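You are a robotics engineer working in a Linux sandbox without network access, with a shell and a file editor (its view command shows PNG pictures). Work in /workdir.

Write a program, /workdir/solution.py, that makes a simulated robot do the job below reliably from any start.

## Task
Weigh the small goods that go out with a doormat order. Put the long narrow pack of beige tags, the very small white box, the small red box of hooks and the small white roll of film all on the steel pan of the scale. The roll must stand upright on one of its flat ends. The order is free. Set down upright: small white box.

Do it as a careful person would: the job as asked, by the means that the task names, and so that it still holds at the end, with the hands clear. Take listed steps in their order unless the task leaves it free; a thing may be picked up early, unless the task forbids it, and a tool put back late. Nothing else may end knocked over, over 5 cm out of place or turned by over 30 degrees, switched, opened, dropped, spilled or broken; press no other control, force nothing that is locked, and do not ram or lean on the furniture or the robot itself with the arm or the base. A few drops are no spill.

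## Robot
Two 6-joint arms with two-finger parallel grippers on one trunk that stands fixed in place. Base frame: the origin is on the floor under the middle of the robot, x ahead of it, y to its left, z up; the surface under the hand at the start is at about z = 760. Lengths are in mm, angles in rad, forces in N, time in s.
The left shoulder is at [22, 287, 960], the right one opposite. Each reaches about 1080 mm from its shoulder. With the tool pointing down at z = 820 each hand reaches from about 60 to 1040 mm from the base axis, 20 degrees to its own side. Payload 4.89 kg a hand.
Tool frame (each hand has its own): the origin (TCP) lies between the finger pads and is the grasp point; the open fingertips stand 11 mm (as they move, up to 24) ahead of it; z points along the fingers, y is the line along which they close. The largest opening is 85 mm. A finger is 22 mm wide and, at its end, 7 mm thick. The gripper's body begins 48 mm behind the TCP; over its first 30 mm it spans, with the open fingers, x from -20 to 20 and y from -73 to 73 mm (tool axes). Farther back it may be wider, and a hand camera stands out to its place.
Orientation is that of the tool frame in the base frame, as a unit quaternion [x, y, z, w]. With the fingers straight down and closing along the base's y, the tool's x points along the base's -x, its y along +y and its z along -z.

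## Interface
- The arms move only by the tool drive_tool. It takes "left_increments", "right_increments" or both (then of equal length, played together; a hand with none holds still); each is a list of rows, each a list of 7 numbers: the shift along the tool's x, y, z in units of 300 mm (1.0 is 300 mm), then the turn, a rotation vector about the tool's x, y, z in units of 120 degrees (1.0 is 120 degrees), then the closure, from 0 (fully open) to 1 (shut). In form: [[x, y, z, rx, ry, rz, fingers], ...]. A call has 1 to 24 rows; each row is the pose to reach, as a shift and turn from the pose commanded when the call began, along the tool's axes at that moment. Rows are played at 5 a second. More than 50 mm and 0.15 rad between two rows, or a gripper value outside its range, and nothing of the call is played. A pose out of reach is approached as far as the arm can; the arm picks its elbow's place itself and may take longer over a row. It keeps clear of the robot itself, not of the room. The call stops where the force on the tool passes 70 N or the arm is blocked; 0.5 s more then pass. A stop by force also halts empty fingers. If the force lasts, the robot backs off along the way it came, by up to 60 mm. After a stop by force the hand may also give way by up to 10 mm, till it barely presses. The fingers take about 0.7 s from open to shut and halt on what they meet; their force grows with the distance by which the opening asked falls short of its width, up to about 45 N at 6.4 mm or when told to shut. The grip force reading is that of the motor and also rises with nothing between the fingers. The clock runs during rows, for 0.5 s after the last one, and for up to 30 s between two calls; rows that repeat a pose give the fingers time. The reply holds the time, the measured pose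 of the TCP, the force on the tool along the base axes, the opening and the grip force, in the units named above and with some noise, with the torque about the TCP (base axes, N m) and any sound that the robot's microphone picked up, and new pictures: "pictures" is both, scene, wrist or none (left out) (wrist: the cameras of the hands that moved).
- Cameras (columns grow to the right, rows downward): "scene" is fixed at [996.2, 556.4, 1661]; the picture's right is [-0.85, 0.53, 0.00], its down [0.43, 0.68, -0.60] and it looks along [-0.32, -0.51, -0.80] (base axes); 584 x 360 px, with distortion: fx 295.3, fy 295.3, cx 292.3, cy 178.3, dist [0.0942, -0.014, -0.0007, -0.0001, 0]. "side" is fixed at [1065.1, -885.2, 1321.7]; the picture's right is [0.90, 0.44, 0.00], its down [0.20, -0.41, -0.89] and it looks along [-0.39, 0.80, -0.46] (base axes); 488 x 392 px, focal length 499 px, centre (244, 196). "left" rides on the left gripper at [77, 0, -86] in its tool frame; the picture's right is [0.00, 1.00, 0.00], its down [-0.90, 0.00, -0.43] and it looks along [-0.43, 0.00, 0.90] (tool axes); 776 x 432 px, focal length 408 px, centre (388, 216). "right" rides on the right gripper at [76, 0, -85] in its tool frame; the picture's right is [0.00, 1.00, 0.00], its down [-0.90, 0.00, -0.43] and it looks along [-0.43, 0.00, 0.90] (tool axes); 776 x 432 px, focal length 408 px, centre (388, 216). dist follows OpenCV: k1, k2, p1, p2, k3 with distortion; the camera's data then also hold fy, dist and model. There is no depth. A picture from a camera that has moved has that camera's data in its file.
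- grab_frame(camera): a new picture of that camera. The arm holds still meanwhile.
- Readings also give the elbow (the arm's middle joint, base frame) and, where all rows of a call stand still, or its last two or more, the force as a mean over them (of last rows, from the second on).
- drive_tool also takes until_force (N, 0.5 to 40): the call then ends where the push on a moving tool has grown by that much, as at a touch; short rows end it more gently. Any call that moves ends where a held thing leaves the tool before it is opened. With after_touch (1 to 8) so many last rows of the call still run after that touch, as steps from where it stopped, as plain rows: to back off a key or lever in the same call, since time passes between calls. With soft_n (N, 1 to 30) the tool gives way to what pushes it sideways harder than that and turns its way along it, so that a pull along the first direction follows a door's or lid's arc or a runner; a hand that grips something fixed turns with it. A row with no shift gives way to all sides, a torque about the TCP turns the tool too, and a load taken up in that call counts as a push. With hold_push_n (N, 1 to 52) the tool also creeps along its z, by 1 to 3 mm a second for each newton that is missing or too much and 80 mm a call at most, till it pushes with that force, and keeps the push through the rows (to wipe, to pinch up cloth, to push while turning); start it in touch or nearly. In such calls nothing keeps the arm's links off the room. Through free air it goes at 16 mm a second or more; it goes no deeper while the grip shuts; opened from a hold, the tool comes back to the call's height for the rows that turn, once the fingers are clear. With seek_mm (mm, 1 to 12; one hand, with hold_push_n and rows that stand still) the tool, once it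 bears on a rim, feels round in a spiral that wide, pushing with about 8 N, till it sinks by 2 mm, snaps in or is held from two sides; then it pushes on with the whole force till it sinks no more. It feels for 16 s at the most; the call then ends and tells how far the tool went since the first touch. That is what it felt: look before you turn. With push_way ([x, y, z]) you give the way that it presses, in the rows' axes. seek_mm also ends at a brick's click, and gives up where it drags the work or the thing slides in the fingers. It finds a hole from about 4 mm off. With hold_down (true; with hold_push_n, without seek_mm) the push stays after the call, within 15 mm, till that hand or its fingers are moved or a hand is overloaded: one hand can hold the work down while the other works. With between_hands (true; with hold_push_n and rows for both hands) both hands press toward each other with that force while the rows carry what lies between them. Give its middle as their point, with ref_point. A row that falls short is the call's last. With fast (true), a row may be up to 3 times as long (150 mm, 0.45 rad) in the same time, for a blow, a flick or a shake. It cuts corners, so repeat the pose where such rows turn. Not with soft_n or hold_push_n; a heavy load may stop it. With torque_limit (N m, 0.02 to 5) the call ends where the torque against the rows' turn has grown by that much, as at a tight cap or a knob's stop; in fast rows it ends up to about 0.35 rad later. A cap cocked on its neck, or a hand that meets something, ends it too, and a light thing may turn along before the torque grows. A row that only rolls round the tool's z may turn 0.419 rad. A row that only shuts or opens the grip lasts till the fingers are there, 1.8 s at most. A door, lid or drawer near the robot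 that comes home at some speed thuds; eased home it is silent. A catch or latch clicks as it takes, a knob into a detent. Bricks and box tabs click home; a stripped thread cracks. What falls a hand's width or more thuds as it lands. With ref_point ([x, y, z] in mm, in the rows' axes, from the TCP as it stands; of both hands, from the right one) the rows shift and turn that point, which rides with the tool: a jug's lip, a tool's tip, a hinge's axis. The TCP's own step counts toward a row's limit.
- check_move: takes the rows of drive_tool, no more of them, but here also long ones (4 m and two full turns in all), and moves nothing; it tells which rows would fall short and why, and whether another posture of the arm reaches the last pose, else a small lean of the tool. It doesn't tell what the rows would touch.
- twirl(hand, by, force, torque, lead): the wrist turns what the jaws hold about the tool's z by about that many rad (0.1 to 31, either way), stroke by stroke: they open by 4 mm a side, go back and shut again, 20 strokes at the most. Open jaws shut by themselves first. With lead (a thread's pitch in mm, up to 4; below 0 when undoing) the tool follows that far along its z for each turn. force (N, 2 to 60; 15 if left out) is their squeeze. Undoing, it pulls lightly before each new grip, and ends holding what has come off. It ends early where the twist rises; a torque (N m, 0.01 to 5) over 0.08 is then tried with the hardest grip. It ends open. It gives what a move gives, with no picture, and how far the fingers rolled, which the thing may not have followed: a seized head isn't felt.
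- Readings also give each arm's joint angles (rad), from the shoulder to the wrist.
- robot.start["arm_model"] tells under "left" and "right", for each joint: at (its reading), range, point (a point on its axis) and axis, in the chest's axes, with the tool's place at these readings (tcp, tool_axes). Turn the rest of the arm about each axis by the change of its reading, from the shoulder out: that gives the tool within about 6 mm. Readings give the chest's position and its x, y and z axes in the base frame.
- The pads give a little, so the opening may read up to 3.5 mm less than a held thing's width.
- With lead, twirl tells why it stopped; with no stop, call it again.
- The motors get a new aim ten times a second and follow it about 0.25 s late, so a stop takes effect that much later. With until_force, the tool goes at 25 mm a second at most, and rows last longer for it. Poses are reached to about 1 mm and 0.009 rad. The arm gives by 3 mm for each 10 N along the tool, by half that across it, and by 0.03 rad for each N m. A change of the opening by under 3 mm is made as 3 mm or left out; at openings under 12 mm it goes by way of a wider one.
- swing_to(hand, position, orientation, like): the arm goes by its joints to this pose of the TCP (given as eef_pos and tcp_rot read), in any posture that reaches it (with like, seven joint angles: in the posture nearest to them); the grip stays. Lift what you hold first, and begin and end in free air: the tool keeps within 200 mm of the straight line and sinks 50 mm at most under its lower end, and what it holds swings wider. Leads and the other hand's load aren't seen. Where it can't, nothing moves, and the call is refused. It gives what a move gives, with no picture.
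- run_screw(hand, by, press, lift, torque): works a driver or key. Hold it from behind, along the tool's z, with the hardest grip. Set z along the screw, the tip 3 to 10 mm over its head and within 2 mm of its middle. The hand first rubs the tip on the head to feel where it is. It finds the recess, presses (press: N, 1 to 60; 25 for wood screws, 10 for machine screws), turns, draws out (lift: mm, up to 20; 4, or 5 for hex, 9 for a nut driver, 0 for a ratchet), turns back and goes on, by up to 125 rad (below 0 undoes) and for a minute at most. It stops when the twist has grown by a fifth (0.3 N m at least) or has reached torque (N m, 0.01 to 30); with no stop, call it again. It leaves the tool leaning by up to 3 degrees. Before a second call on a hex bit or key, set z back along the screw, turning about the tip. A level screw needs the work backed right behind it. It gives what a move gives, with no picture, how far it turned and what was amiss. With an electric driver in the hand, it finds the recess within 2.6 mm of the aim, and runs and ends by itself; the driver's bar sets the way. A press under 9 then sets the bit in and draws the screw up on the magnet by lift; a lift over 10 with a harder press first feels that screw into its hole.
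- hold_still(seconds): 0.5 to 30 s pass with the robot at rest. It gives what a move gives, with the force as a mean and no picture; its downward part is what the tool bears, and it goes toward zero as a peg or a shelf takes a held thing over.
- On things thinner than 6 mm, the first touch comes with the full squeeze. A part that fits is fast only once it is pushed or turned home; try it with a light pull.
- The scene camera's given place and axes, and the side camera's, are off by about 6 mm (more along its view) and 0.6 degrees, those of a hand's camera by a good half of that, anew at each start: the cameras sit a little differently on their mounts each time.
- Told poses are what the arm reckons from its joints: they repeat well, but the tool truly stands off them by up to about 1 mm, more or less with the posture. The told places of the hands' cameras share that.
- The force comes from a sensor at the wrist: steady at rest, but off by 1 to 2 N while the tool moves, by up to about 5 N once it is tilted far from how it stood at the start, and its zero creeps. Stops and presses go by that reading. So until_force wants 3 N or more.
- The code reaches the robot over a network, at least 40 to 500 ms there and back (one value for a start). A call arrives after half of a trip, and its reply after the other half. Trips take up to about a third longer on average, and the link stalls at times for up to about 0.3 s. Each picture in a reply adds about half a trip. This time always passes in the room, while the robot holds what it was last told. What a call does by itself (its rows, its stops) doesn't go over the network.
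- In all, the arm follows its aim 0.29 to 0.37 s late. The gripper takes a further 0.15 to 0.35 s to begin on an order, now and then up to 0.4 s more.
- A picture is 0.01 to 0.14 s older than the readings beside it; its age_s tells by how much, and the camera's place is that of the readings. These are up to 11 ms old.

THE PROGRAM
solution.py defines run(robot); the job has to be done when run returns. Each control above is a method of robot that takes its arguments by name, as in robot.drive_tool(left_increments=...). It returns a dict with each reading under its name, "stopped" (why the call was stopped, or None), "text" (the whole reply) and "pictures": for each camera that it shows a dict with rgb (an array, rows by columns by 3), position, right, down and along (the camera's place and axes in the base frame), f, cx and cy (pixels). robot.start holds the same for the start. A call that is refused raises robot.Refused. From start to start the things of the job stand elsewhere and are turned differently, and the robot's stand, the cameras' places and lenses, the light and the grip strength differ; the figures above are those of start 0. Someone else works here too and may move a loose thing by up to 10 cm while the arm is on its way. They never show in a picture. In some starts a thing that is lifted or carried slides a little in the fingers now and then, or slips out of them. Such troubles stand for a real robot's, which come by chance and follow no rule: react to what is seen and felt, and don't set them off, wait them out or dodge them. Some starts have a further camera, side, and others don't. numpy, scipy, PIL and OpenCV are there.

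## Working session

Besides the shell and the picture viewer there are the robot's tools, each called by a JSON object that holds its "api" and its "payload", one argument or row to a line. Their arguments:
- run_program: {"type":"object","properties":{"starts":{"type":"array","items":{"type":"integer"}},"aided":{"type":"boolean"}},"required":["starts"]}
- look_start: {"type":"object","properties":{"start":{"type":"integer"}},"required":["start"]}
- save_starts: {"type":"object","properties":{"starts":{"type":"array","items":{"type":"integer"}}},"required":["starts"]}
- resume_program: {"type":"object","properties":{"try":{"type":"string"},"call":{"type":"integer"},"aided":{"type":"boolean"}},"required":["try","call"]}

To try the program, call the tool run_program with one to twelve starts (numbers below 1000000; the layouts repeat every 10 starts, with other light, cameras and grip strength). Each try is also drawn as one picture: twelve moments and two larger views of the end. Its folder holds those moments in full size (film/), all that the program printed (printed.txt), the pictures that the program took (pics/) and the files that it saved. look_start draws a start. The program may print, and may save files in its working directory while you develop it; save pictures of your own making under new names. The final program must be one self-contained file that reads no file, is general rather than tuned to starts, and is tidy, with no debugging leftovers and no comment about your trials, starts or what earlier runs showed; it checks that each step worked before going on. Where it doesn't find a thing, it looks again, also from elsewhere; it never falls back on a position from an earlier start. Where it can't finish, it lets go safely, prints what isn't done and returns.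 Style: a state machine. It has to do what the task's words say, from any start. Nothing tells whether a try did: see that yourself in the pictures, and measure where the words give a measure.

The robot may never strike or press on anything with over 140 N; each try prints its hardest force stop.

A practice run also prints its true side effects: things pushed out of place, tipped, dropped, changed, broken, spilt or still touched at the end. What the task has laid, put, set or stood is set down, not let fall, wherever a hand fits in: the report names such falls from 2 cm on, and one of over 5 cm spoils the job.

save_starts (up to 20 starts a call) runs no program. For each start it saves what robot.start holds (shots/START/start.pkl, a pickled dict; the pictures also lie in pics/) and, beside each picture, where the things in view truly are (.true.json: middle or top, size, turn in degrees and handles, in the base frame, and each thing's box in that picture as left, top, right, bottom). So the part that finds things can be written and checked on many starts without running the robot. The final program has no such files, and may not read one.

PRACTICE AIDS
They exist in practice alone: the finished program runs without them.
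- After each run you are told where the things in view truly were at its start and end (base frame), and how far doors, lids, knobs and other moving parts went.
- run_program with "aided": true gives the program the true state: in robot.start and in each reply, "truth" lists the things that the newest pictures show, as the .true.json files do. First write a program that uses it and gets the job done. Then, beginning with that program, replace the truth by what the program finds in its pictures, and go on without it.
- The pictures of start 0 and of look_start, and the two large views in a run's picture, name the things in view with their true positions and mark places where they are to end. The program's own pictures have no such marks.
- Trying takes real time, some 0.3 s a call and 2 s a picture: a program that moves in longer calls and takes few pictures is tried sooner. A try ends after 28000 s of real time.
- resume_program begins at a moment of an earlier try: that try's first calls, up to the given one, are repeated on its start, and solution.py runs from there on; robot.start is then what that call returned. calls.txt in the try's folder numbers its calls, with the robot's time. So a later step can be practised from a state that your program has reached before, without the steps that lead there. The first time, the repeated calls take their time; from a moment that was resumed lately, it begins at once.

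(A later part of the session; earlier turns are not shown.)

```bash
cd /workdir && cat src/00_head.py src/10_shapes.py src/20_vision.py src/30_hand.py
```

```text
"""Weigh the small goods: tags, white box, red box and film roll go on the pan of the scale.

The hand cameras find the things by fitting their outlines to the edges in a picture. A state
machine then takes one thing at a time; what lies out of reach of the arm beside the scale is
passed to it by way of a free spot on the table. Lengths are in mm, angles in rad, forces in N.
A hand's pose is (x, y, z, yaw, pitch): at pitch 0 the fingers point down, and at yaw 0 the
camera is on the robot's side of them.
"""
import itertools
from dataclasses import dataclass, field, replace
from functools import cached_property

import cv2
import numpy as np
from scipy.spatial.transform import Rotation

TABLE_Z = 760.0
PAN_Z = TABLE_Z + 105.0
WORK_AREA = np.array([[330.0, -700.0], [1050.0, 550.0]])
UP = np.array([0.0, 0.0, 1.0])


# ---------------------------------------------------------------- small helpers

def ramp(value, low, high):
    """0 at low, 1 at high, straight between and level beyond."""
    return np.clip((value - low) / (high - low), 0.0, 1.0)


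def wrap(angle, period=2 * np.pi):
    return (angle + period / 2) % period - period / 2


def about_z(angle):
    c, s = np.cos(angle), np.sin(angle)
    return np.array([[c, -s, 0.0], [s, c, 0.0], [0.0, 0.0, 1.0]])


def about_y(angle):
    c, s = np.cos(angle), np.sin(angle)
    return np.array([[c, 0.0, s], [0.0, 1.0, 0.0], [-s, 0.0, c]])


def lattice(*axes):
    """Every combination of the given values, one to a row."""
    return np.stack(np.meshgrid(*axes, indexing="ij"), -1).reshape(-1, len(axes)).astype(float)


def span(low, high, step):
    """Evenly spaced values from low to high, at most step apart."""
    return np.linspace(low, high, int(np.ceil(np.linalg.norm(np.subtract(high, low)) / step)) + 1)


def around(spot, reach):
    """The square about a spot, as two xy corners."""
    return np.array([spot[:2] - reach, spot[:2] + reach])


# ---------------------------------------------------------------- shapes of the things

@dataclass(eq=False)
class Shape:
    """A convex thing as it rests on z = 0, with its longer side along x."""
    size: np.ndarray
    ends: np.ndarray        # the two ends of each edge
    normals: np.ndarray     # the normals of the two faces that meet in each edge
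    smooth: np.ndarray      # edges of a round wall, which show only as its outline
    paint: dict             # colour name: points on the thing that have this colour
    round: bool = False     # round as seen from above
    turns: tuple = (-np.pi / 2, np.pi / 2)

    @property
    def radius(self):
        return self.size[0] / 2 if self.round else float(np.hypot(*self.size[:2])) / 2

    @cached_property
    def points(self):
        """Points all round its footprint."""
        if self.round:
            return circle(self.radius, 0.0, 16)
        x, y = self.size[:2] / 2
        return lattice(span(-x, x, 14), span(-y, y, 14), [0.0])


def box(size, colour, along=(-0.3, 0.0, 0.3), across=(-0.25, 0.25), outline_only=False, **options):
    size = np.array(size, float)
    ends, normals = [], []
    for axis, first, second in itertools.product(range(3), (-1, 1), (-1, 1)):
        run, one, other = np.roll(np.eye(3), -axis, 0)
        middle = first * one + second * other + UP
        ends.append([(middle - run) * size / 2, (middle + run) * size / 2])
        normals.append([first * one, second * other])
    paint = {colour: lattice(along, across, [1.0]) * size}
    return Shape(size, np.array(ends), np.array(normals), np.full(12, outline_only), paint, **options)


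def circle(radius, height, count, start=0.0):
    angles = 2 * np.pi * (np.arange(count) + start) / count
    return np.stack([radius * np.cos(angles), radius * np.sin(angles), np.full(count, height)], -1)


def reel(width, height, bore, colour, core=None, sides=20):
    """A roll of film or tape that stands on a flat end."""
    outward = circle(1.0, 0.0, sides, 0.5)
    ends, normals, smooth = [], [], []
    for level, face in ((0.0, -UP), (height, UP)):
        for radius, beside in ((width / 2, outward), (bore / 2, [face] * sides)):
            rim = circle(radius, level, sides)
            ends += list(zip(rim, np.roll(rim, -1, 0)))
            normals += [(face, normal) for normal in beside]
            smooth += [False] * sides
    ends += list(zip(circle(width / 2, 0.0, sides), circle(width / 2, height, sides)))
    normals += list(zip(outward, np.roll(outward, 1, 0)))
    smooth += [True] * sides
    paint = {colour: circle((width + bore) / 4, height, 10)}
    if core:
        paint[core] = circle(bore / 5, height, 3)
    return Shape(np.array([width, width, height], float), np.array(ends), np.array(normals),
                 np.array(smooth), paint, round=True, turns=(0.0, 0.0))


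def laid_down(standing, colour):
    """The same roll on its side, with its axis along x."""
    width, _, length = standing.size
    tip = about_y(np.pi / 2)
    size = np.array([length, width, width])
    paint = {colour: lattice((-0.3, 0.0, 0.3), (-0.15, 0.15), [0.97]) * size}
    return Shape(size, standing.ends @ tip.T + [-length / 2, 0.0, width / 2],
                 standing.normals @ tip.T, standing.smooth, paint)


PAN = box((226, 315, 10), "neutral", turns=(-0.5, 0.5))
BLACK_BOX = box((193, 193, 76), "dark", along=(-0.4, 0.0, 0.4), across=(-0.4, 0.0, 0.4),
                outline_only=True, turns=(-np.pi / 4, np.pi / 4))
TAPE = reel(101, 46, 76, "yellow")
ROLL = reel(58, 62, 24, "film", core="bore")
TAG_ENDS = (-0.44, -0.32, -0.2, 0.2, 0.32, 0.44)
SHAPES = {
    "red": [box(size, "red") for size in ((70, 45, 24), (70, 24, 45), (45, 24, 70))],
    "white": [box(size, "white", along=(-0.25, 0.0, 0.25), across=(-0.12, 0.12))
              for size in ((40, 21, 26), (40, 26, 21), (26, 21, 40))],
    "roll": [ROLL, laid_down(ROLL, "film")],
    "tags": [box(size, "beige", along=TAG_ENDS) for size in ((165, 26, 16), (165, 16, 26))],
}


@dataclass(eq=False)
class Place:
    """A shape at a place: the middle of its foot, its turn about the vertical, and how well it was seen."""
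    shape: Shape
    foot: np.ndarray
    yaw: float
    score: float = 0.0

    @property
    def middle(self):
        return self.foot + UP * self.shape.size[2] / 2

    @property
    def top(self):
        return self.foot + UP * self.shape.size[2]

    @property
    def points(self):
        return self.shape.points @ about_z(self.yaw).T + self.foot

    def apart(self, other):
        return float(np.linalg.norm(self.foot[:2] - other.foot[:2]))

    def agrees(self, other, within):
        turned = 0.0 if self.shape.round else abs(wrap(self.yaw - other.yaw, np.pi))
        return self.shape is other.shape and np.linalg.norm(self.foot - other.foot) < within and turned < 0.2

    def beside(self, points):
        """How far points lie outside its footprint; below 0 within it."""
        local = (points[..., :2] - self.foot[:2]) @ about_z(self.yaw)[:2, :2]
        if self.shape.round:
            return np.linalg.norm(local, axis=-1) - self.shape.radius
        out = abs(local) - self.shape.size[:2] / 2
        return np.linalg.norm(np.maximum(out, 0), axis=-1) + np.minimum(out.max(-1), 0)

    def distance(self, points):
        above = abs(points[..., 2] - self.middle[2]) - self.shape.size[2] / 2
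        return np.hypot(np.maximum(self.beside(points), 0), np.maximum(above, 0))


# ---------------------------------------------------------------- seeing

class View:
    """A picture of a hand camera, with the edges and colours that shapes are matched against."""
    DIRECTIONS = 12

    def __init__(self, picture, eye, cast, own_fingers):
        self.rgb = np.asarray(picture["rgb"], np.float32)
        self.eye = eye
        self.cast = cast
        self.axes = np.array([picture["right"], picture["down"], picture["along"]], float)
        self.focal = float(picture["f"])
        self.centre = np.array([picture["cx"], picture["cy"]], float)
        self.height, self.width = self.rgb.shape[:2]
        hidden = np.zeros((self.height, self.width), np.uint8)
        for corners in own_fingers:
            cv2.fillConvexPoly(hidden, cv2.convexHull(self.project(corners).astype(np.int32)), 1)
        hidden = cv2.dilate(hidden, np.ones((19, 19), np.uint8))
        hidden[:2] = hidden[-2:] = hidden[:, :2] = hidden[:, -2:] = 1
        self.open = hidden == 0
        self.widened = {}

    def project(self, points):
        local = (points - self.eye) @ self.axes.T
        return self.centre + self.focal * local[..., :2] / np.maximum(local[..., 2:], 10.0)

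    def pixels(self, columns, rows):
        """Indices into a flattened picture; spots outside it fall on its hidden border."""
        return (np.clip(rows, 0, self.height - 1).astype(np.int32) * self.width
                + np.clip(columns, 0, self.width - 1).astype(np.int32))

    def shows(self, points):
        return self.open.ravel()[self.pixels(*np.moveaxis(self.project(points), -1, 0))]

    @cached_property
    def edges(self):
        """For each direction, how surely a clean edge of that direction passes each pixel."""
        logs = np.log(self.rgb + 30.0)
        red, green, blue = np.moveaxis(logs, -1, 0)
        tint = cv2.GaussianBlur(np.dstack([red + blue - 2 * green, red - blue]), (0, 0), 0.8)
        image = cv2.GaussianBlur(np.dstack([logs.mean(-1), tint]), (0, 0), 0.9)
        slope_x = cv2.Sobel(image, -1, 1, 0, scale=1 / 8)
        slope_y = cv2.Sobel(image, -1, 0, 1, scale=1 / 8)
        x, y = np.meshgrid(np.arange(-5, 6), np.arange(-5, 6))
        maps = []
        for angle in np.arange(self.DIRECTIONS) * np.pi / self.DIRECTIONS:
            c, s = float(np.cos(angle)), float(np.sin(angle))
            along, across = x * c + y * s, y * c - x * s
            stroke = np.exp(-along ** 2 / 16 - across ** 2 / 0.6)
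            flanks = np.exp(-along ** 2 / 4 - (abs(across) - 3) ** 2 / 0.8)
            step = self.strength(cv2.filter2D(slope_y * c - slope_x * s, -1, stroke / stroke.sum()))
            crest = np.maximum(step - cv2.filter2D(step, -1, flanks / flanks.sum()), 0)
            clutter = cv2.filter2D(self.strength(slope_x * c + slope_y * s), -1, stroke / stroke.sum())
            maps.append(255 * ramp(crest / (crest + 0.7 * clutter + 0.002), 0.28, 0.75) * self.open)
        return np.array(maps, np.uint8)

    @staticmethod
    def strength(slopes):
        return np.sqrt(cv2.transform(slopes * slopes, np.ones((1, 3))))

    def edges_within(self, slack):
        if slack not in self.widened:
            disc = cv2.getStructuringElement(cv2.MORPH_ELLIPSE, (2 * slack + 1, 2 * slack + 1))
            self.widened[slack] = np.array([cv2.dilate(one, disc) for one in self.edges]).ravel()
        return self.widened[slack]

    @cached_property
    def colours(self):
        """How well each pixel fits each named colour, whatever the exposure and the colour cast."""
        soft = cv2.GaussianBlur(self.rgb, (0, 0), 1.2) + 1.0
        grey = soft.mean(-1)
        burnt = ramp(grey, 228, 248)
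        balanced = soft * (self.cast.mean() / self.cast) ** (1 - burnt[..., None])
        red, green, blue = np.moveaxis(balanced, -1, 0)
        light = grey / np.percentile(grey[self.open], 92)
        neutral = ramp(1 - balanced.min(-1) / balanced.max(-1), 0.2, 0.1)
        warmth = (red - blue) / red
        hue = (green - blue) / np.maximum(red - blue, 1.0)
        rough = np.hypot(cv2.Sobel(grey, -1, 1, 0), cv2.Sobel(grey, -1, 0, 1)) / (8 * grey)
        even = ramp(cv2.blur(rough, (5, 5)), 0.03, 0.012)
        beige = ramp(warmth + 0.025 * burnt, 0.03, 0.09) * ramp(warmth, 0.6, 0.45) * ramp(hue, 0.08, 0.2) * ramp(hue, 1.15, 0.95)
        return {
            "red": ramp(warmth, 0.06, 0.2) * ramp(hue, 0.3, 0.18),
            "beige": np.maximum(beige * ramp(light, 0.2, 0.35), 0.62 * burnt),
            "yellow": ramp(warmth, 0.15, 0.35) * ramp(hue, 0.5, 0.7),
            "white": neutral * ramp(light, 0.3, 0.45) * (0.5 + 0.5 * even),
            "film": neutral * ramp(light, 0.25, 0.4),
            "bore": ramp(light, 0.55, 0.35),
            "dark": ramp(light, 0.55, 0.35),
            "neutral": neutral * ramp(light, 0.15, 0.25),
            "table": neutral * ramp(light, 0.45, 0.6) * even,
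        }

    def spots(self, points, poses):
        """The columns and rows at which a shape's points appear, for each pose (x, y, z, yaw)."""
        x, y, z = points.T
        terms = np.column_stack([poses[:, :3] - self.eye, np.cos(poses[:, 3]), np.sin(poses[:, 3]), np.ones(len(poses))])
        right, down, ahead = (
            terms.astype(np.float32) @ np.array([0 * x + a, 0 * x + b, 0 * x + c, a * x + b * y, b * x - a * y, c * z], np.float32)
            for a, b, c in self.axes)
        scale = self.focal / np.maximum(ahead, 10.0)
        return right * scale + float(self.centre[0]), down * scale + float(self.centre[1])

    def paint_match(self, shape, poses):
        match = np.ones(len(poses))
        for colour, points in shape.paint.items():
            at = self.pixels(*self.spots(points, poses))
            seen = self.open.ravel()[at]
            match *= (self.colours[colour].ravel()[at] * seen).sum(1) / np.maximum(seen.sum(1), len(points) / 2)
        return match

    def outline_match(self, shape, poses, slack, samples):
        """How well the edges that the shape would show in each pose are there, from 0 to 1."""
        c, s = np.cos(poses[:, 3]), np.sin(poses[:, 3])
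        x, y, z = (self.eye - poses[:, :3]).T
        eye = np.stack([c * x + s * y, c * y - s * x, z], -1)
        middles = shape.ends.mean(1)
        one, other = (eye @ normals.T > (middles * normals).sum(1) for normals in np.moveaxis(shape.normals, 1, 0))
        visible = np.where(shape.smooth, one ^ other, one | other)
        used = visible.any(0)
        (u, v), (end_u, end_v) = (self.spots(ends, poses) for ends in np.moveaxis(shape.ends[used], 1, 0))
        du, dv = end_u - u, end_v - v
        length = np.hypot(du, dv) + 0.1
        layer = np.rint(np.arctan2(dv, du) * (self.DIRECTIONS / np.pi)).astype(np.int32) % self.DIRECTIONS * self.open.size
        edges = self.edges_within(slack)
        found, seen = np.zeros_like(u), np.zeros_like(u)
        for fraction in np.linspace(0, 1, samples + 2)[1:-1].tolist():
            at = self.pixels(u + du * fraction, v + dv * fraction)
            found += edges[layer + at]
            seen += self.open.ravel()[at]
        found, seen = found / (255 * samples), seen / samples
        weight = visible[:, used] * np.minimum(length / 8, np.sqrt(length / 8)) * (0.4 + 0.6 * middles[used, 2] / shape.size[2])
        in_view = np.maximum((weight * seen).sum(1), 0.8 * weight.sum(1)) + 0.01
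        if not shape.smooth.any() and slack < 2:
            for fraction in (-9 / length, 1 + 9 / length):
                found -= 0.25 * seen * edges[layer + self.pixels(u + du * fraction, v + dv * fraction)] / 255
        return (weight * found).sum(1) / in_view

    def match(self, shape, poses, slack, samples):
        paint = self.paint_match(shape, poses)
        likely = np.flatnonzero(paint > 0.45)
        scores = np.zeros(len(poses))
        for part in np.array_split(likely, len(likely) * len(shape.ends) // 30000 + 1):
            if len(part):
                scores[part] = ramp(paint[part], 0.1, 0.85) * self.outline_match(shape, poses[part], slack, samples)
        return scores

    def refine(self, shape, pose, step, give=4.0):
        """Climb to the best pose nearby; its height may give a little, as the camera's own does."""
        level = pose[2]
        sight = (pose[:3] + UP * shape.size[2] - self.eye) / (pose[2] + shape.size[2] - self.eye[2])
        moves = lattice((0, -1, 1), (0, -1, 1), (0, -1, 1), (0,) if shape.round else (0, -1, 1))
        per_mm = self.focal / np.linalg.norm(pose[:3] - self.eye)
        samples = int(np.clip(150 / len(shape.ends), 2, 12))
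        while step * per_mm > 0.4:
            shifts = moves * [step, step, 0.0, step / shape.radius]
            shifts[:, :3] += moves[:, 2:3] * sight * min(step, 2.0)
            for _ in range(6):
                poses = pose + shifts
                scores = self.match(shape, poses, int(step * per_mm * 0.6), samples)
                best = int(np.argmax(scores * (abs(poses[:, 2] - level) <= give)))
                pose = poses[best]
                if best == 0:
                    break
            step /= 2
        score = float(self.match(shape, pose[None], 1, samples)[0])
        return Place(shape, pose[:3], float(pose[3]), score)

    def find(self, shape, level, area, count=3):
        """The best fits of a shape that rests at the given level, within area (two xy corners)."""
        step = float(np.clip(shape.size[1] / 7, 3.0, 9.0))
        places = lattice(span(area[0][0], area[1][0], step), span(area[0][1], area[1][1], step), [level])
        tops = places + UP * shape.size[2]
        places = places[self.shows(tops) & (np.linalg.norm(tops - self.eye, axis=1) < 750)]
        if not len(places):
            return []
        yaws = span(*shape.turns, 1.3 * step / shape.radius)
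        ranges = np.linalg.norm(places + UP * shape.size[2] - self.eye, axis=1)
        slacks = np.rint(0.7 * step * self.focal / ranges).astype(int)
        samples = int(np.clip(shape.size[1] / 25, 3, 7)) if len(shape.ends) < 20 else 1
        scores = np.zeros((len(places), len(yaws)))
        for slack, (index, yaw) in itertools.product(np.unique(slacks), enumerate(yaws)):
            chosen = slacks == slack
            poses = np.column_stack([places[chosen], np.full(chosen.sum(), yaw)])
            scores[chosen, index] = self.match(shape, poses, int(slack), samples)
        best, found = scores.max(1), []
        while len(found) < 3 * count and best.max() > 0.25:
            index = int(best.argmax())
            found.append(self.refine(shape, np.append(places[index], yaws[scores[index].argmax()]), step * 0.7))
            best[np.linalg.norm(places - places[index], axis=1) < min(shape.size[1] / 2, 22.0)] = 0
        return [replace(one, foot=np.append(one.foot[:2], level)) for one in distinct(found, 0.8 * shape.size[1])[:count]]


def distinct(places, apart):
    """The places, best seen first, without those that are near a better one."""
    kept = []
    for one in sorted(places, key=lambda place: -place.score):
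        if all(one.apart(other) > apart for other in kept):
            kept.append(one)
    return kept


def locate(views, shape, level, area=WORK_AREA):
    """Where the views agree that a shape rests, scored by the two that show it best."""
    agreed = []
    guesses = [one for view in views for one in view.find(shape, level, area)]
    for guess in distinct(guesses, 12.0)[:8]:
        pose = np.append(guess.foot, guess.yaw)
        fits = [view.refine(shape, pose, 5.0) for view in views if view.shows(guess.top)]
        fits = sorted(fits or [guess], key=lambda fit: -fit.score)[:2]
        foot = np.mean([fit.foot for fit in fits if fit.score >= 0.8 * fits[0].score], 0)
        agreed.append(Place(shape, np.append(foot[:2], level), fits[0].yaw, sum(fit.score for fit in fits) / 2))
    return distinct(agreed, 0.8 * shape.size[1])


def colour_cast(picture):
    """The colour of the brighter grey parts of a picture that shows much of the table."""
    rgb = cv2.GaussianBlur(np.asarray(picture["rgb"], np.float32), (0, 0), 2).reshape(-1, 3) + 1.0
    top = rgb.max(1)
    plain = rgb[(top - rgb.min(1) < 0.25 * top) & (top < 245) & (top > 0.5 * np.percentile(top, 90))]
    return np.median(plain, 0) if len(plain) > 500 else np.ones(3, np.float32)


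def camera_offset(pictures, tcp, turn, gap):
    """How far a hand camera sits from its told place (tool axes), by where it sees the open pads.

    The fingers are the only thing that stays dark in all the pictures; the pose is that of the last.
    """
    view = View(pictures[-1], np.array(pictures[-1]["position"], float), None, [])
    grey = np.max([np.mean(picture["rgb"], -1) for picture in pictures], 0)
    dark = np.argwhere(cv2.medianBlur(grey.astype(np.uint8), 3) < 0.66 * np.median(grey))[:, ::-1] + 0.5
    slopes, values = [], []
    for side, (axis, x, behind) in itertools.product((-1, 1), ((0, -11.0, 4.5), (1, 9.0, 0.0))):
        corner = tcp + turn @ [x, side * gap / 2, fingertip(gap) - behind]
        near = dark[np.linalg.norm(dark - view.project(corner), axis=1) < 45, axis]
        if len(near) < 100:
            return np.zeros(3)
        extreme = near.max() if (side, axis) == (-1, 0) else near.min()
        plane = view.axes[axis] - view.axes[2] * (extreme - view.centre[axis]) / view.focal
        slopes.append(plane @ turn)
        values.append(plane @ (corner - view.eye))
    offset = np.linalg.lstsq(np.array(slopes), np.array(values), rcond=None)[0]
    return offset if np.linalg.norm(offset) < 14 else np.zeros(3)


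# ---------------------------------------------------------------- the hand's own shape

MAX_GAP = 85.0


def tool(pose):
    """The tool's axes, as columns, for one pose or many."""
    return Rotation.from_euler("ZY", np.asarray(pose)[..., 3:] * [1, -1]).as_matrix() * [-1, 1, -1]


def carried(points, poses):
    """Where points given in the tool frame are, in each of the poses."""
    return points @ np.swapaxes(tool(poses), -1, -2) + poses[..., None, :3]


def drawn_back(pose, rise, back=0.0):
    """The pose drawn back along the fingers by rise, and toward the camera's side by back."""
    return pose + np.append(tool(pose) @ [back, 0.0, -rise], [0.0, 0.0])


def raised(pose, height):
    return pose + [0.0, 0.0, height, 0.0, 0.0]


def fingertip(gap):
    """How far the fingertips stand ahead of the TCP at this opening."""
    return np.sqrt(57.15 ** 2 - (gap / 2 - 5.2) ** 2) - 32.9


def finger_parts(gap):
    """The corners of the convex parts of both fingers and of the palm, in the tool frame."""
    half, tip = gap / 2, fingertip(gap)
    knuckle = (np.interp(gap, (0, 43, 85), (62, 68, 71)), -np.interp(gap, (0, 43, 85), (66, 80, 94)))
    sections = (
        (11, [(half, tip), (half + 7, tip), (half + 13, tip - 7), (half + 13, tip - 42), (half, tip - 42)]),
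        (18, [(half + 2, tip - 42), (half + 32, tip - 47), knuckle, (5, -80)]),
        (20, [(0, -50), (22, -50), (42, -85), (0, -85)]),
    )
    return [np.array([(x, side * y, z) for x in (-width, width) for y, z in outline])
            for side in (-1, 1) for width, outline in sections]


BODY = np.vstack([
    lattice(span(38, 102, 16), (-14, 14), (-86, -120)),
    lattice((-56, -43, -30), (-19, 0, 19), (-86, -126)),
    *(circle(radius, -behind, 12) for radius, behind in ((38, 103), (40, 140), (48, 180), (60, 240), (60, 300))),
])


def hand_points(gap, step=12.0):
    """Points on the outside of the hand, with its camera and wrist, in the tool frame."""
    lines = [span(one, other, step)[1:] for part in finger_parts(gap) for one, other in zip(part, np.roll(part, -1, 0))]
    return np.vstack([*lines, BODY])
```

```bash
cd /workdir && cat src/40_arm.py src/50_room.py src/60_plan.py
```

```text
# ---------------------------------------------------------------- moving an arm

class Slipped(Exception):
    """The held thing has left the fingers."""


class Stuck(Exception):
    """A move can't be made, or didn't get where it should."""


class Arm:
    """One arm with its gripper and its camera."""
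    MAX_STRETCH = 790.0
    TURN_PACE = 0.13

    def __init__(self, robot, hand):
        self.robot, self.hand = robot, hand
        self.side = 1 if hand == "left" else -1
        self.base = np.add(robot.start["chest position"], robot.start["arm_model"][hand]["point"][0])
        self.rest = np.array([390.0, self.side * 490.0, 1180.0, 0.0, 0.0])
        self.closure = 0.0
        self.holding = False
        self.cast = None
        self.offset = np.zeros(3)
        self.read(robot.start)

    def read(self, reply):
        self.turn = Rotation.from_quat(reply[f"{self.hand}_tcp_rot"]).as_matrix()
        yaw = np.arctan2(-self.turn[0, 1], self.turn[1, 1])
        pitch = np.arcsin(self.turn[:, 2] @ about_z(yaw)[:, 0])
        self.pose = np.append(reply[f"{self.hand}_eef_pos"], [yaw, pitch])
        self.gap = float(reply[f"{self.hand}_finger_gap"])

    def heading(self, points):
        return np.arctan2(points[..., 1] - self.base[1], points[..., 0] - self.base[0])

    def wrist(self, poses):
        """The middles of the three wrist joints, from the hand to the forearm."""
        along = tool(poses)[..., 2]
        centre = poses[..., :3] - 242 * along
        out = np.linalg.norm((centre - self.base)[..., :2], axis=-1)
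        swing = self.heading(centre) + self.side * np.arcsin(134 / np.maximum(out, 135))
        across = np.stack([-np.sin(swing), np.cos(swing), 0 * swing], -1)
        link = np.cross(across, along)
        second = centre + 100 * link / np.linalg.norm(link, axis=-1, keepdims=True)
        return np.stack([centre, second, second + 127 * self.side * across], -2)

    def reaches(self, poses):
        forearm = self.wrist(poses)[..., 2, :] - self.base
        return bool(np.all((np.linalg.norm(forearm, axis=-1) < self.MAX_STRETCH)
                           & (np.linalg.norm(forearm[..., :2], axis=-1) > 120)
                           & (abs(poses[..., 3] - self.heading(poses)) < 2.1) & (abs(poses[..., 3]) < 2.7)))

    def drive(self, poses, **options):
        """Play one row for each pose; tell why the call was stopped, if it was."""
        shifts = (poses[:, :3] - self.pose[:3]) @ self.turn / 300
        turns = Rotation.from_matrix(self.turn.T @ tool(poses)).as_rotvec() / np.radians(120)
        rows = np.column_stack([shifts, turns, np.full(len(poses), self.closure)])
        return self.play(rows, **options)

    def play(self, rows, **options):
        reply = self.robot.drive_tool(**{f"{self.hand}_increments": rows.tolist()}, pictures="none", **options)
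        self.read(reply)
        if self.holding and (self.gap < 12 or "left the tool" in (reply["stopped"] or "")):
            self.holding = False
            raise Slipped
        return reply["stopped"]

    def follow(self, path, pace=45.0, **options):
        """Ease along a path at pace mm a row. With until_force, tell whether it ended at a touch."""
        path = np.vstack([self.pose, path])
        steps = np.diff(path, axis=0)
        rows = np.hypot(np.linalg.norm(steps[:, :3], axis=1) / pace, np.linalg.norm(steps[:, 3:], axis=1) / self.TURN_PACE)
        marks = np.append(0.0, np.cumsum(rows))
        stages = span(0.0, marks[-1], 21.0)
        for begin, end in zip(stages, stages[1:]):
            count = int(np.ceil(end - begin)) + 3
            speeds = np.minimum(np.minimum(np.arange(count), np.arange(count)[::-1]) + 1, 3)
            at = begin + (end - begin) * np.cumsum(speeds) / speeds.sum()
            stopped = self.drive(np.column_stack([np.interp(at, marks, column) for column in path.T]), **options)
            if stopped and "until_force" in options:
                return True
            if stopped:
                raise Stuck(stopped)
        if np.linalg.norm(self.pose[:3] - path[-1, :3]) > 10:
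            raise Stuck("the hand fell short")
        return False

    def set_gap(self, gap):
        self.closure = float(1 - gap / MAX_GAP)
        self.holding = False
        self.play(np.array([[0.0] * 6 + [self.closure]] * 2))

    def picture(self):
        return self.robot.grab_frame(camera=self.hand)["pictures"][self.hand]

    def look(self):
        picture = self.picture()
        return View(picture, picture["position"] + self.turn @ self.offset, colour_cast(picture) if self.cast is None else self.cast,
                    [carried(part, self.pose) for part in finger_parts(self.gap)])

    def calibrate(self, pictures):
        """Learn the camera's colour cast and true place from pictures of bare table, the last taken just now."""
        self.cast = colour_cast(pictures[-1])
        self.offset = camera_offset(pictures, self.pose[:3], self.turn, self.gap)


# ---------------------------------------------------------------- the room and the ways through it

SCALE_TOP = TABLE_Z + 420.0
SCALE_PARTS = (     # shape, its distance behind the middle of the pan, the height of its foot
    (box((232, 320, PAN_Z - TABLE_Z), None), 0.0, TABLE_Z),
    (box((90, 320, 86), None), -156.0, TABLE_Z),
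    (box((28, 28, 420), None), 137.0, TABLE_Z),
    (box((40, 180, 95), None), 141.0, SCALE_TOP - 95),
)
CLUTTER = ((BLACK_BOX, 1, 0.58), (TAPE, 2, 0.2))     # shape, how many there are, the least fit that counts
TALLEST_LOOSE = 80.0
FLAT_LITTER = 12.0


class Room:
    """What is known of the table top: the scale, the clutter, the goods, and where it is bare."""
    CELL = 5.0
    CORNER = np.array([100.0, -900.0])
    CELLS = (240, 360)

    def __init__(self, things):
        self.things = things
        self.pan = None
        self.clutter = []
        self.unseen = TALLEST_LOOSE     # the height of the tallest clutter that hasn't been found
        self.grid = lattice(*map(np.arange, self.CELLS), [0.0]) * self.CELL + np.append(self.CORNER, TABLE_Z)
        self.bare = np.zeros(len(self.grid), bool)

    def cells(self, points):
        index = np.clip(np.rint((points[..., :2] - self.CORNER) / self.CELL), 0, np.subtract(self.CELLS, 1)).astype(int)
        return index[..., 0] * self.CELLS[1] + index[..., 1]

    def by_pan(self, behind, aside, level):
        """A spot given from the middle of the pan: away from the scale's front, and to its left."""
        return np.append(self.pan.foot[:2], level) + about_z(self.pan.yaw) @ [behind, aside, 0.0]

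    def map_out(self, views):
        """Note the bare table and the things that stand about, and see the pan more exactly."""
        votes = np.zeros(len(self.grid))
        for view in views:
            at = view.pixels(*view.project(self.grid).T)
            votes += view.open.ravel()[at] * (view.colours["table"].ravel()[at] - 0.6)
        self.bare = votes > 0
        fits = [view.refine(PAN, np.append(self.pan.foot, self.pan.yaw), 4.0) for view in views]
        fits = [fit for fit in fits if fit.score > 0.7] or [self.pan]
        self.pan = Place(PAN, np.append(np.mean([fit.foot[:2] for fit in fits], 0), self.pan.foot[2]),
                         float(np.mean([fit.yaw for fit in fits])))
        self.clutter, self.unseen = [], 0.0
        for shape, count, least in CLUTTER:
            found = [one for one in locate(views, shape, TABLE_Z) if one.score > least and self.bears(one)]
            self.clutter += found[:count]
            self.unseen = max(self.unseen, shape.size[2] * (len(found) < count))

    def obstacles(self, but=None):
        scale = [Place(shape, self.by_pan(behind, 0.0, level), self.pan.yaw) for shape, behind, level in SCALE_PARTS]
        return scale + self.clutter + [thing.place for thing in self.things if thing is not but and thing.place]

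    def on_pan(self, place, margin):
        return place.foot[2] == PAN_Z and self.pan.beside(place.points).max() < -margin

    def bears(self, place, but=None):
        """Whether something could rest at this place."""
        if place.foot[2] == PAN_Z and self.pan.beside(place.foot) > 0:
            return False
        return all(other.distance(place.middle) > 3 for other in self.obstacles(but))

    def clearance(self, arm, poses, gap, level=TABLE_Z, but=None):
        """The least distance of hand and wrist from what rises above a level, and of the hand's body from the level."""
        hand, joints = carried(hand_points(gap), poses), arm.wrist(poses)
        nearest = min(min(other.distance(hand).min(), other.distance(joints).min() - 65)
                      for other in self.obstacles(but) if other.top[2] > level)
        return min(nearest, carried(BODY, poses)[..., 2].min() - level)

    def ground(self, margin, litter, but=None):
        """The height of each cell, with the obstacles grown by margin, and litter where it isn't bare."""
        if self.pan is None:
            return np.full(len(self.grid), SCALE_TOP)
        width = 2 * int(np.ceil(margin / self.CELL)) + 1
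        bare = cv2.erode(self.bare.reshape(self.CELLS).astype(np.uint8), np.ones((width, width), np.uint8))
        heights = TABLE_Z + np.where(bare.ravel(), 0.0, litter)
        for other in self.obstacles(but):
            near = other.beside(self.grid) < margin
            heights[near] = np.maximum(heights[near], other.top[2])
        return heights

    def free_way(self, arm, goal):
        """A way for the empty hand that stays well above everything."""
        path = np.linspace(arm.pose, goal, 40)
        hand = carried(hand_points(arm.gap, 40.0), path)
        ground = np.maximum(self.ground(25.0, 0.0), TABLE_Z + TALLEST_LOOSE)
        lifts = np.maximum((ground[self.cells(hand)] + 30 - hand[..., 2]).max(1), 0)
        path[:, 2] = sloped(path, path[:, 2] + lifts, 1.0)
        if not arm.reaches(path):
            raise Stuck("no way within reach")
        return np.vstack([path, goal])

    def low_way(self, arm, goal, thing, load, lift):
        """A way that keeps the load (points in the tool frame) low, and off edges it could tumble from."""
        litter = max(FLAT_LITTER, self.unseen)
        tight, wide = self.ground(0.0, self.unseen, thing), self.ground(14.0, litter, thing)
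        points = np.vstack([load, hand_points(arm.gap, 40.0)])
        above = np.where(np.arange(len(points)) < len(load), lift, 12.0)
        start, aside = arm.pose, self.step_clear(arm.pose, load, lift, thing)
        low, high = np.minimum(start, goal) - 80, np.maximum(start, goal) + 80
        best = (np.inf, None)
        for x, y, turn in lattice(span(low[0], high[0], 40), span(low[1], high[1], 40), (0.0, -0.8, 0.8)):
            via = np.append([x, y], (start + goal)[2:] / 2 + [0.0, turn, 0.0])
            corners = np.array([start, aside, via, goal])
            marks = run_along(corners)
            if marks[-1] >= best[0]:
                continue
            run = span(0.0, marks[-1] + 1, 8.0)
            path = np.column_stack([np.interp(run, marks, column) for column in corners.T])
            spots = carried(points, path)
            cells = self.cells(spots)
            at_end = np.minimum(run, marks[-1] - run) < 25
            ground = np.where(at_end[:, None], tight[cells], wide[cells])
            path[:, 2] = sloped(path, path[:, 2] + (ground + above - spots[..., 2]).max(1), 2.5)
            near, under = ground[:, :len(load)], tight[cells[:, :len(load)]]
            drop = carried(load[:1], path)[:, 0, 2] - under.min(1)
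            uneven = (near > TABLE_Z + litter).any(1) & (under != PAN_Z).any(1)
            cost = marks[-1] * (1 + np.mean(drop) / 50 + 10 * np.mean(uneven))
            if cost < best[0] and arm.reaches(path):
                best = (cost, path)
        return best[1]

    def step_clear(self, pose, load, lift, thing):
        """The pose, or one a short step aside if that takes the load farther from something tall."""
        steps = pose + np.pad(circle(20.0, 0.0, 12), ((1, 0), (0, 2)))
        spots = carried(load, steps)
        gaps = [other.beside(spots).min(1) for other in self.obstacles(thing) if other.top[2] > spots[0, 0, 2] + lift]
        return steps[np.argmax(np.minimum(np.min(gaps, 0), 30.0))]


def run_along(path):
    """The level length of a path up to each of its poses; a turn counts as the way of a point 100 mm out."""
    return np.append(0.0, np.cumsum(np.linalg.norm(np.diff(path, axis=0) * [1, 1, 0, 100, 100], axis=1)))


def sloped(path, heights, slope):
    """The lowest heights along a path that reach the given ones and climb no steeper than slope."""
    run = run_along(path)
    return (heights - slope * abs(run[:, None] - run)).max(1)


# ---------------------------------------------------------------- how to hold a thing, and where to put it

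@dataclass(eq=False)
class Thing:
    """One of the goods, and what is known of it."""
    name: str
    shapes: list            # the ways it can rest, upright first
    slot: tuple             # its spot on the pan: behind the middle, and to the left of it
    stands: bool            # it has to end upright
    place: Place = None
    set_down: bool = False  # a hand has put it where it is
    fallen: bool = False    # it may rest in another way than it did
    tries: int = 0
    missed_at: list = field(default_factory=list)

    @property
    def lies(self):
        return self.stands and self.place.shape is not self.shapes[0]

    def credit(self, place):
        """How far a fit is believed: less if it isn't upright, or where the thing was sought in vain."""
        return place.score - 0.04 * (place.shape is not self.shapes[0]) - 0.2 * sum(place.apart(one) < 15 for one in self.missed_at)


@dataclass(eq=False)
class Grasp:
    """A way to hold a shape; turn is the hand's yaw less the shape's."""
    shape: Shape
    turn: float
    pitch: float
    depth: float            # how far the fingertips reach past the middle
    shift: float = 0.0      # how far from the middle they take it
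    spare: float = 24.0     # how much wider than the shape they open
    tipped: "Grasp" = None  # the same hold once the shape has been tipped upright

    @property
    def lengthwise(self):
        return not self.shape.round and abs(np.sin(self.turn)) > 0.5

    @property
    def width(self):
        return self.shape.size[0 if self.lengthwise else 1]

    @property
    def breadth(self):
        """The shape's level size across the line along which the fingers close."""
        return self.shape.size[1 if self.lengthwise else 0]

    @property
    def opening(self):
        return min(self.width + self.spare, MAX_GAP)

    @property
    def lift(self):
        """How far the hand has to rise for its fingertips to pass over the shape."""
        return max(22.0, self.shape.size[2] / 2 + self.depth + 5)

    def pose(self, place):
        yaw = wrap(place.yaw + self.turn)
        tips = np.append(place.middle + about_z(yaw)[:, 0] * self.shift, [yaw, self.pitch])
        return drawn_back(tips, fingertip(self.width) - self.depth)

    def way_in(self, place):
        """From high over the shape, by a last look just above it, to the grasp."""
        pose = self.pose(place)
        return np.array([drawn_back(pose, 125, 15), drawn_back(pose, self.lift + 15, 12), drawn_back(pose, self.lift + 5), pose])

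    def way_up(self, place):
        """The turn about the shape's middle that tips it upright, clear of the table."""
        aloft = replace(place, foot=place.foot + UP * (self.breadth / 4 + self.shape.size[2] / 4 + 12))
        return np.array([replace(self, pitch=pitch).pose(aloft) for pitch in span(self.pitch, self.tipped.pitch, 0.13)])


def grip_depth(shape, pitch):
    """As deep as leaves the fingertips clear of what the shape rests on."""
    return min(8.0, (shape.size[2] / 2 - 3 - 11 * abs(np.sin(pitch))) / np.cos(pitch))


def plain_grasps(shape):
    turns = span(-np.pi, np.pi, np.pi / 12 if shape.round else np.pi / 2)[1:]
    shifts = (0.0,) if shape.round else (0.0, -0.14, 0.14)
    for turn, pitch, shift, spare in lattice(turns, (0.0, 0.25, -0.25, 0.5, -0.5), shifts, (24.0, 14.0)):
        grasp = Grasp(shape, turn, pitch, grip_depth(shape, pitch), spare=spare)
        if grasp.width + 12 < MAX_GAP:
            yield replace(grasp, shift=shift * grasp.breadth), 4 * abs(pitch) + 4 * abs(shift) + (24 - spare) / 10 + grasp.lengthwise


def tipping_grasps(shape, upright):
    """Leaning holds that stand the shape upright when the hand leans over to the other side."""
    leans = np.radians([(35, -55), (-55, 35)])
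    for turn, (pitch, end) in itertools.product(np.arange(4) * np.pi / 2, leans):
        depth = min(grip_depth(shape, pitch), grip_depth(upright, end))
        grasp = Grasp(shape, turn, pitch, depth)
        if grasp.breadth == upright.size[2]:
            tipped = Grasp(upright, 0.0 if grasp.width == upright.size[1] else np.pi / 2, end, depth)
            yield replace(grasp, tipped=tipped), 0.0


def best_grasp(room, arm, thing, place, grasps):
    """The handiest of the (grasp, cost) pairs that the arm reaches without touching anything."""
    ranked = [(cost + 0.3 * abs(wrap(place.yaw + grasp.turn)), grasp) for grasp, cost in grasps]
    best = (np.inf, None)
    for cost, grasp in sorted(ranked, key=lambda pair: pair[0]):
        if cost >= best[0]:
            break
        poses = np.vstack([grasp.way_in(place), *(grasp.way_up(place) if grasp.tipped else [])])
        if arm.reaches(poses):
            free = room.clearance(arm, poses, grasp.opening, place.foot[2], thing)
            cost += max(0.0, 14 - free) / 4
            if free > 3 and cost < best[0]:
                best = (cost, grasp)
    return best[1]


def next_grasp(room, arm, thing):
    """A tipping grasp for what has been laid ready for one, else a plain grasp."""
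    shape = thing.place.shape
    tipping = tipping_grasps(shape, thing.shapes[0]) if thing.lies and thing.set_down else []
    return best_grasp(room, arm, thing, thing.place, tipping) or best_grasp(room, arm, thing, thing.place, plain_grasps(shape))


def can_put(room, arm, thing, grasp, place, room_round):
    """Whether the hand can set the thing down at this place, let go and draw back."""
    pose = grasp.pose(place)
    poses = np.array([pose, raised(pose, 40), drawn_back(pose, 100)])
    points = place.points + UP * 5
    return (min(other.distance(points).min() for other in room.obstacles(thing) if other.top[2] > place.foot[2]) > room_round
            and arm.reaches(poses) and room.clearance(arm, poses, grasp.opening, place.foot[2], thing) > 10)


def pan_places(room, arm, thing, grasp):
    """Free places on the pan, those nearest to the thing's slot first."""
    options = lattice(span(-90, 60, 10), span(-130, 130, 10), np.radians([0, -45, 45, -90, 90]))
    costs = np.linalg.norm(options[:, :2] - thing.slot, axis=1) + 50 * abs(options[:, 2])
    for behind, aside, yaw in options[np.argsort(costs)]:
        place = Place(grasp.shape, room.by_pan(behind, aside, PAN_Z), room.pan.yaw + yaw - grasp.turn)
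        if room.on_pan(place, 20) and can_put(room, arm, thing, grasp, place, 18):
            yield place


def table_places(room, arm, taker, thing, grasp):
    """Bare places beside the scale from which the taker can pick the thing up, the roomiest first."""
    obstacles, ranked = room.obstacles(thing), []
    for behind, aside, yaw in lattice(span(-150, 90, 20), span(240, 480, 20), np.radians([0, -45, 45, -90, 90])):
        place = Place(grasp.shape, room.by_pan(behind, aside, TABLE_Z), yaw - grasp.turn)
        rim = (place.points[:, None] + circle(25, 0, 6)).reshape(-1, 3)
        crowding = max(0.0, 130 - min(other.beside(place.points).min() for other in obstacles))
        litter = 1 - room.bare[room.cells(rim)].mean()
        ranked.append((crowding + 1000 * litter + 0.25 * place.apart(thing.place) + 25 * abs(wrap(yaw - arm.pose[3])), place))
    onward = tipping_grasps(grasp.shape, thing.shapes[0]) if thing.lies else plain_grasps(grasp.shape)
    onward = [(one, cost) for one, cost in onward if cost == 0]
    for _, place in sorted(ranked, key=lambda pair: pair[0]):
        if can_put(room, arm, thing, grasp, place, 40) and best_grasp(room, taker, thing, place, onward):
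            yield place


def spread(places, count):
    """The first few places that aren't next to an earlier one."""
    kept = []
    for place in places:
        if all(place.apart(other) > 45 for other in kept):
            kept.append(place)
            yield place
        if len(kept) == count:
            return
```

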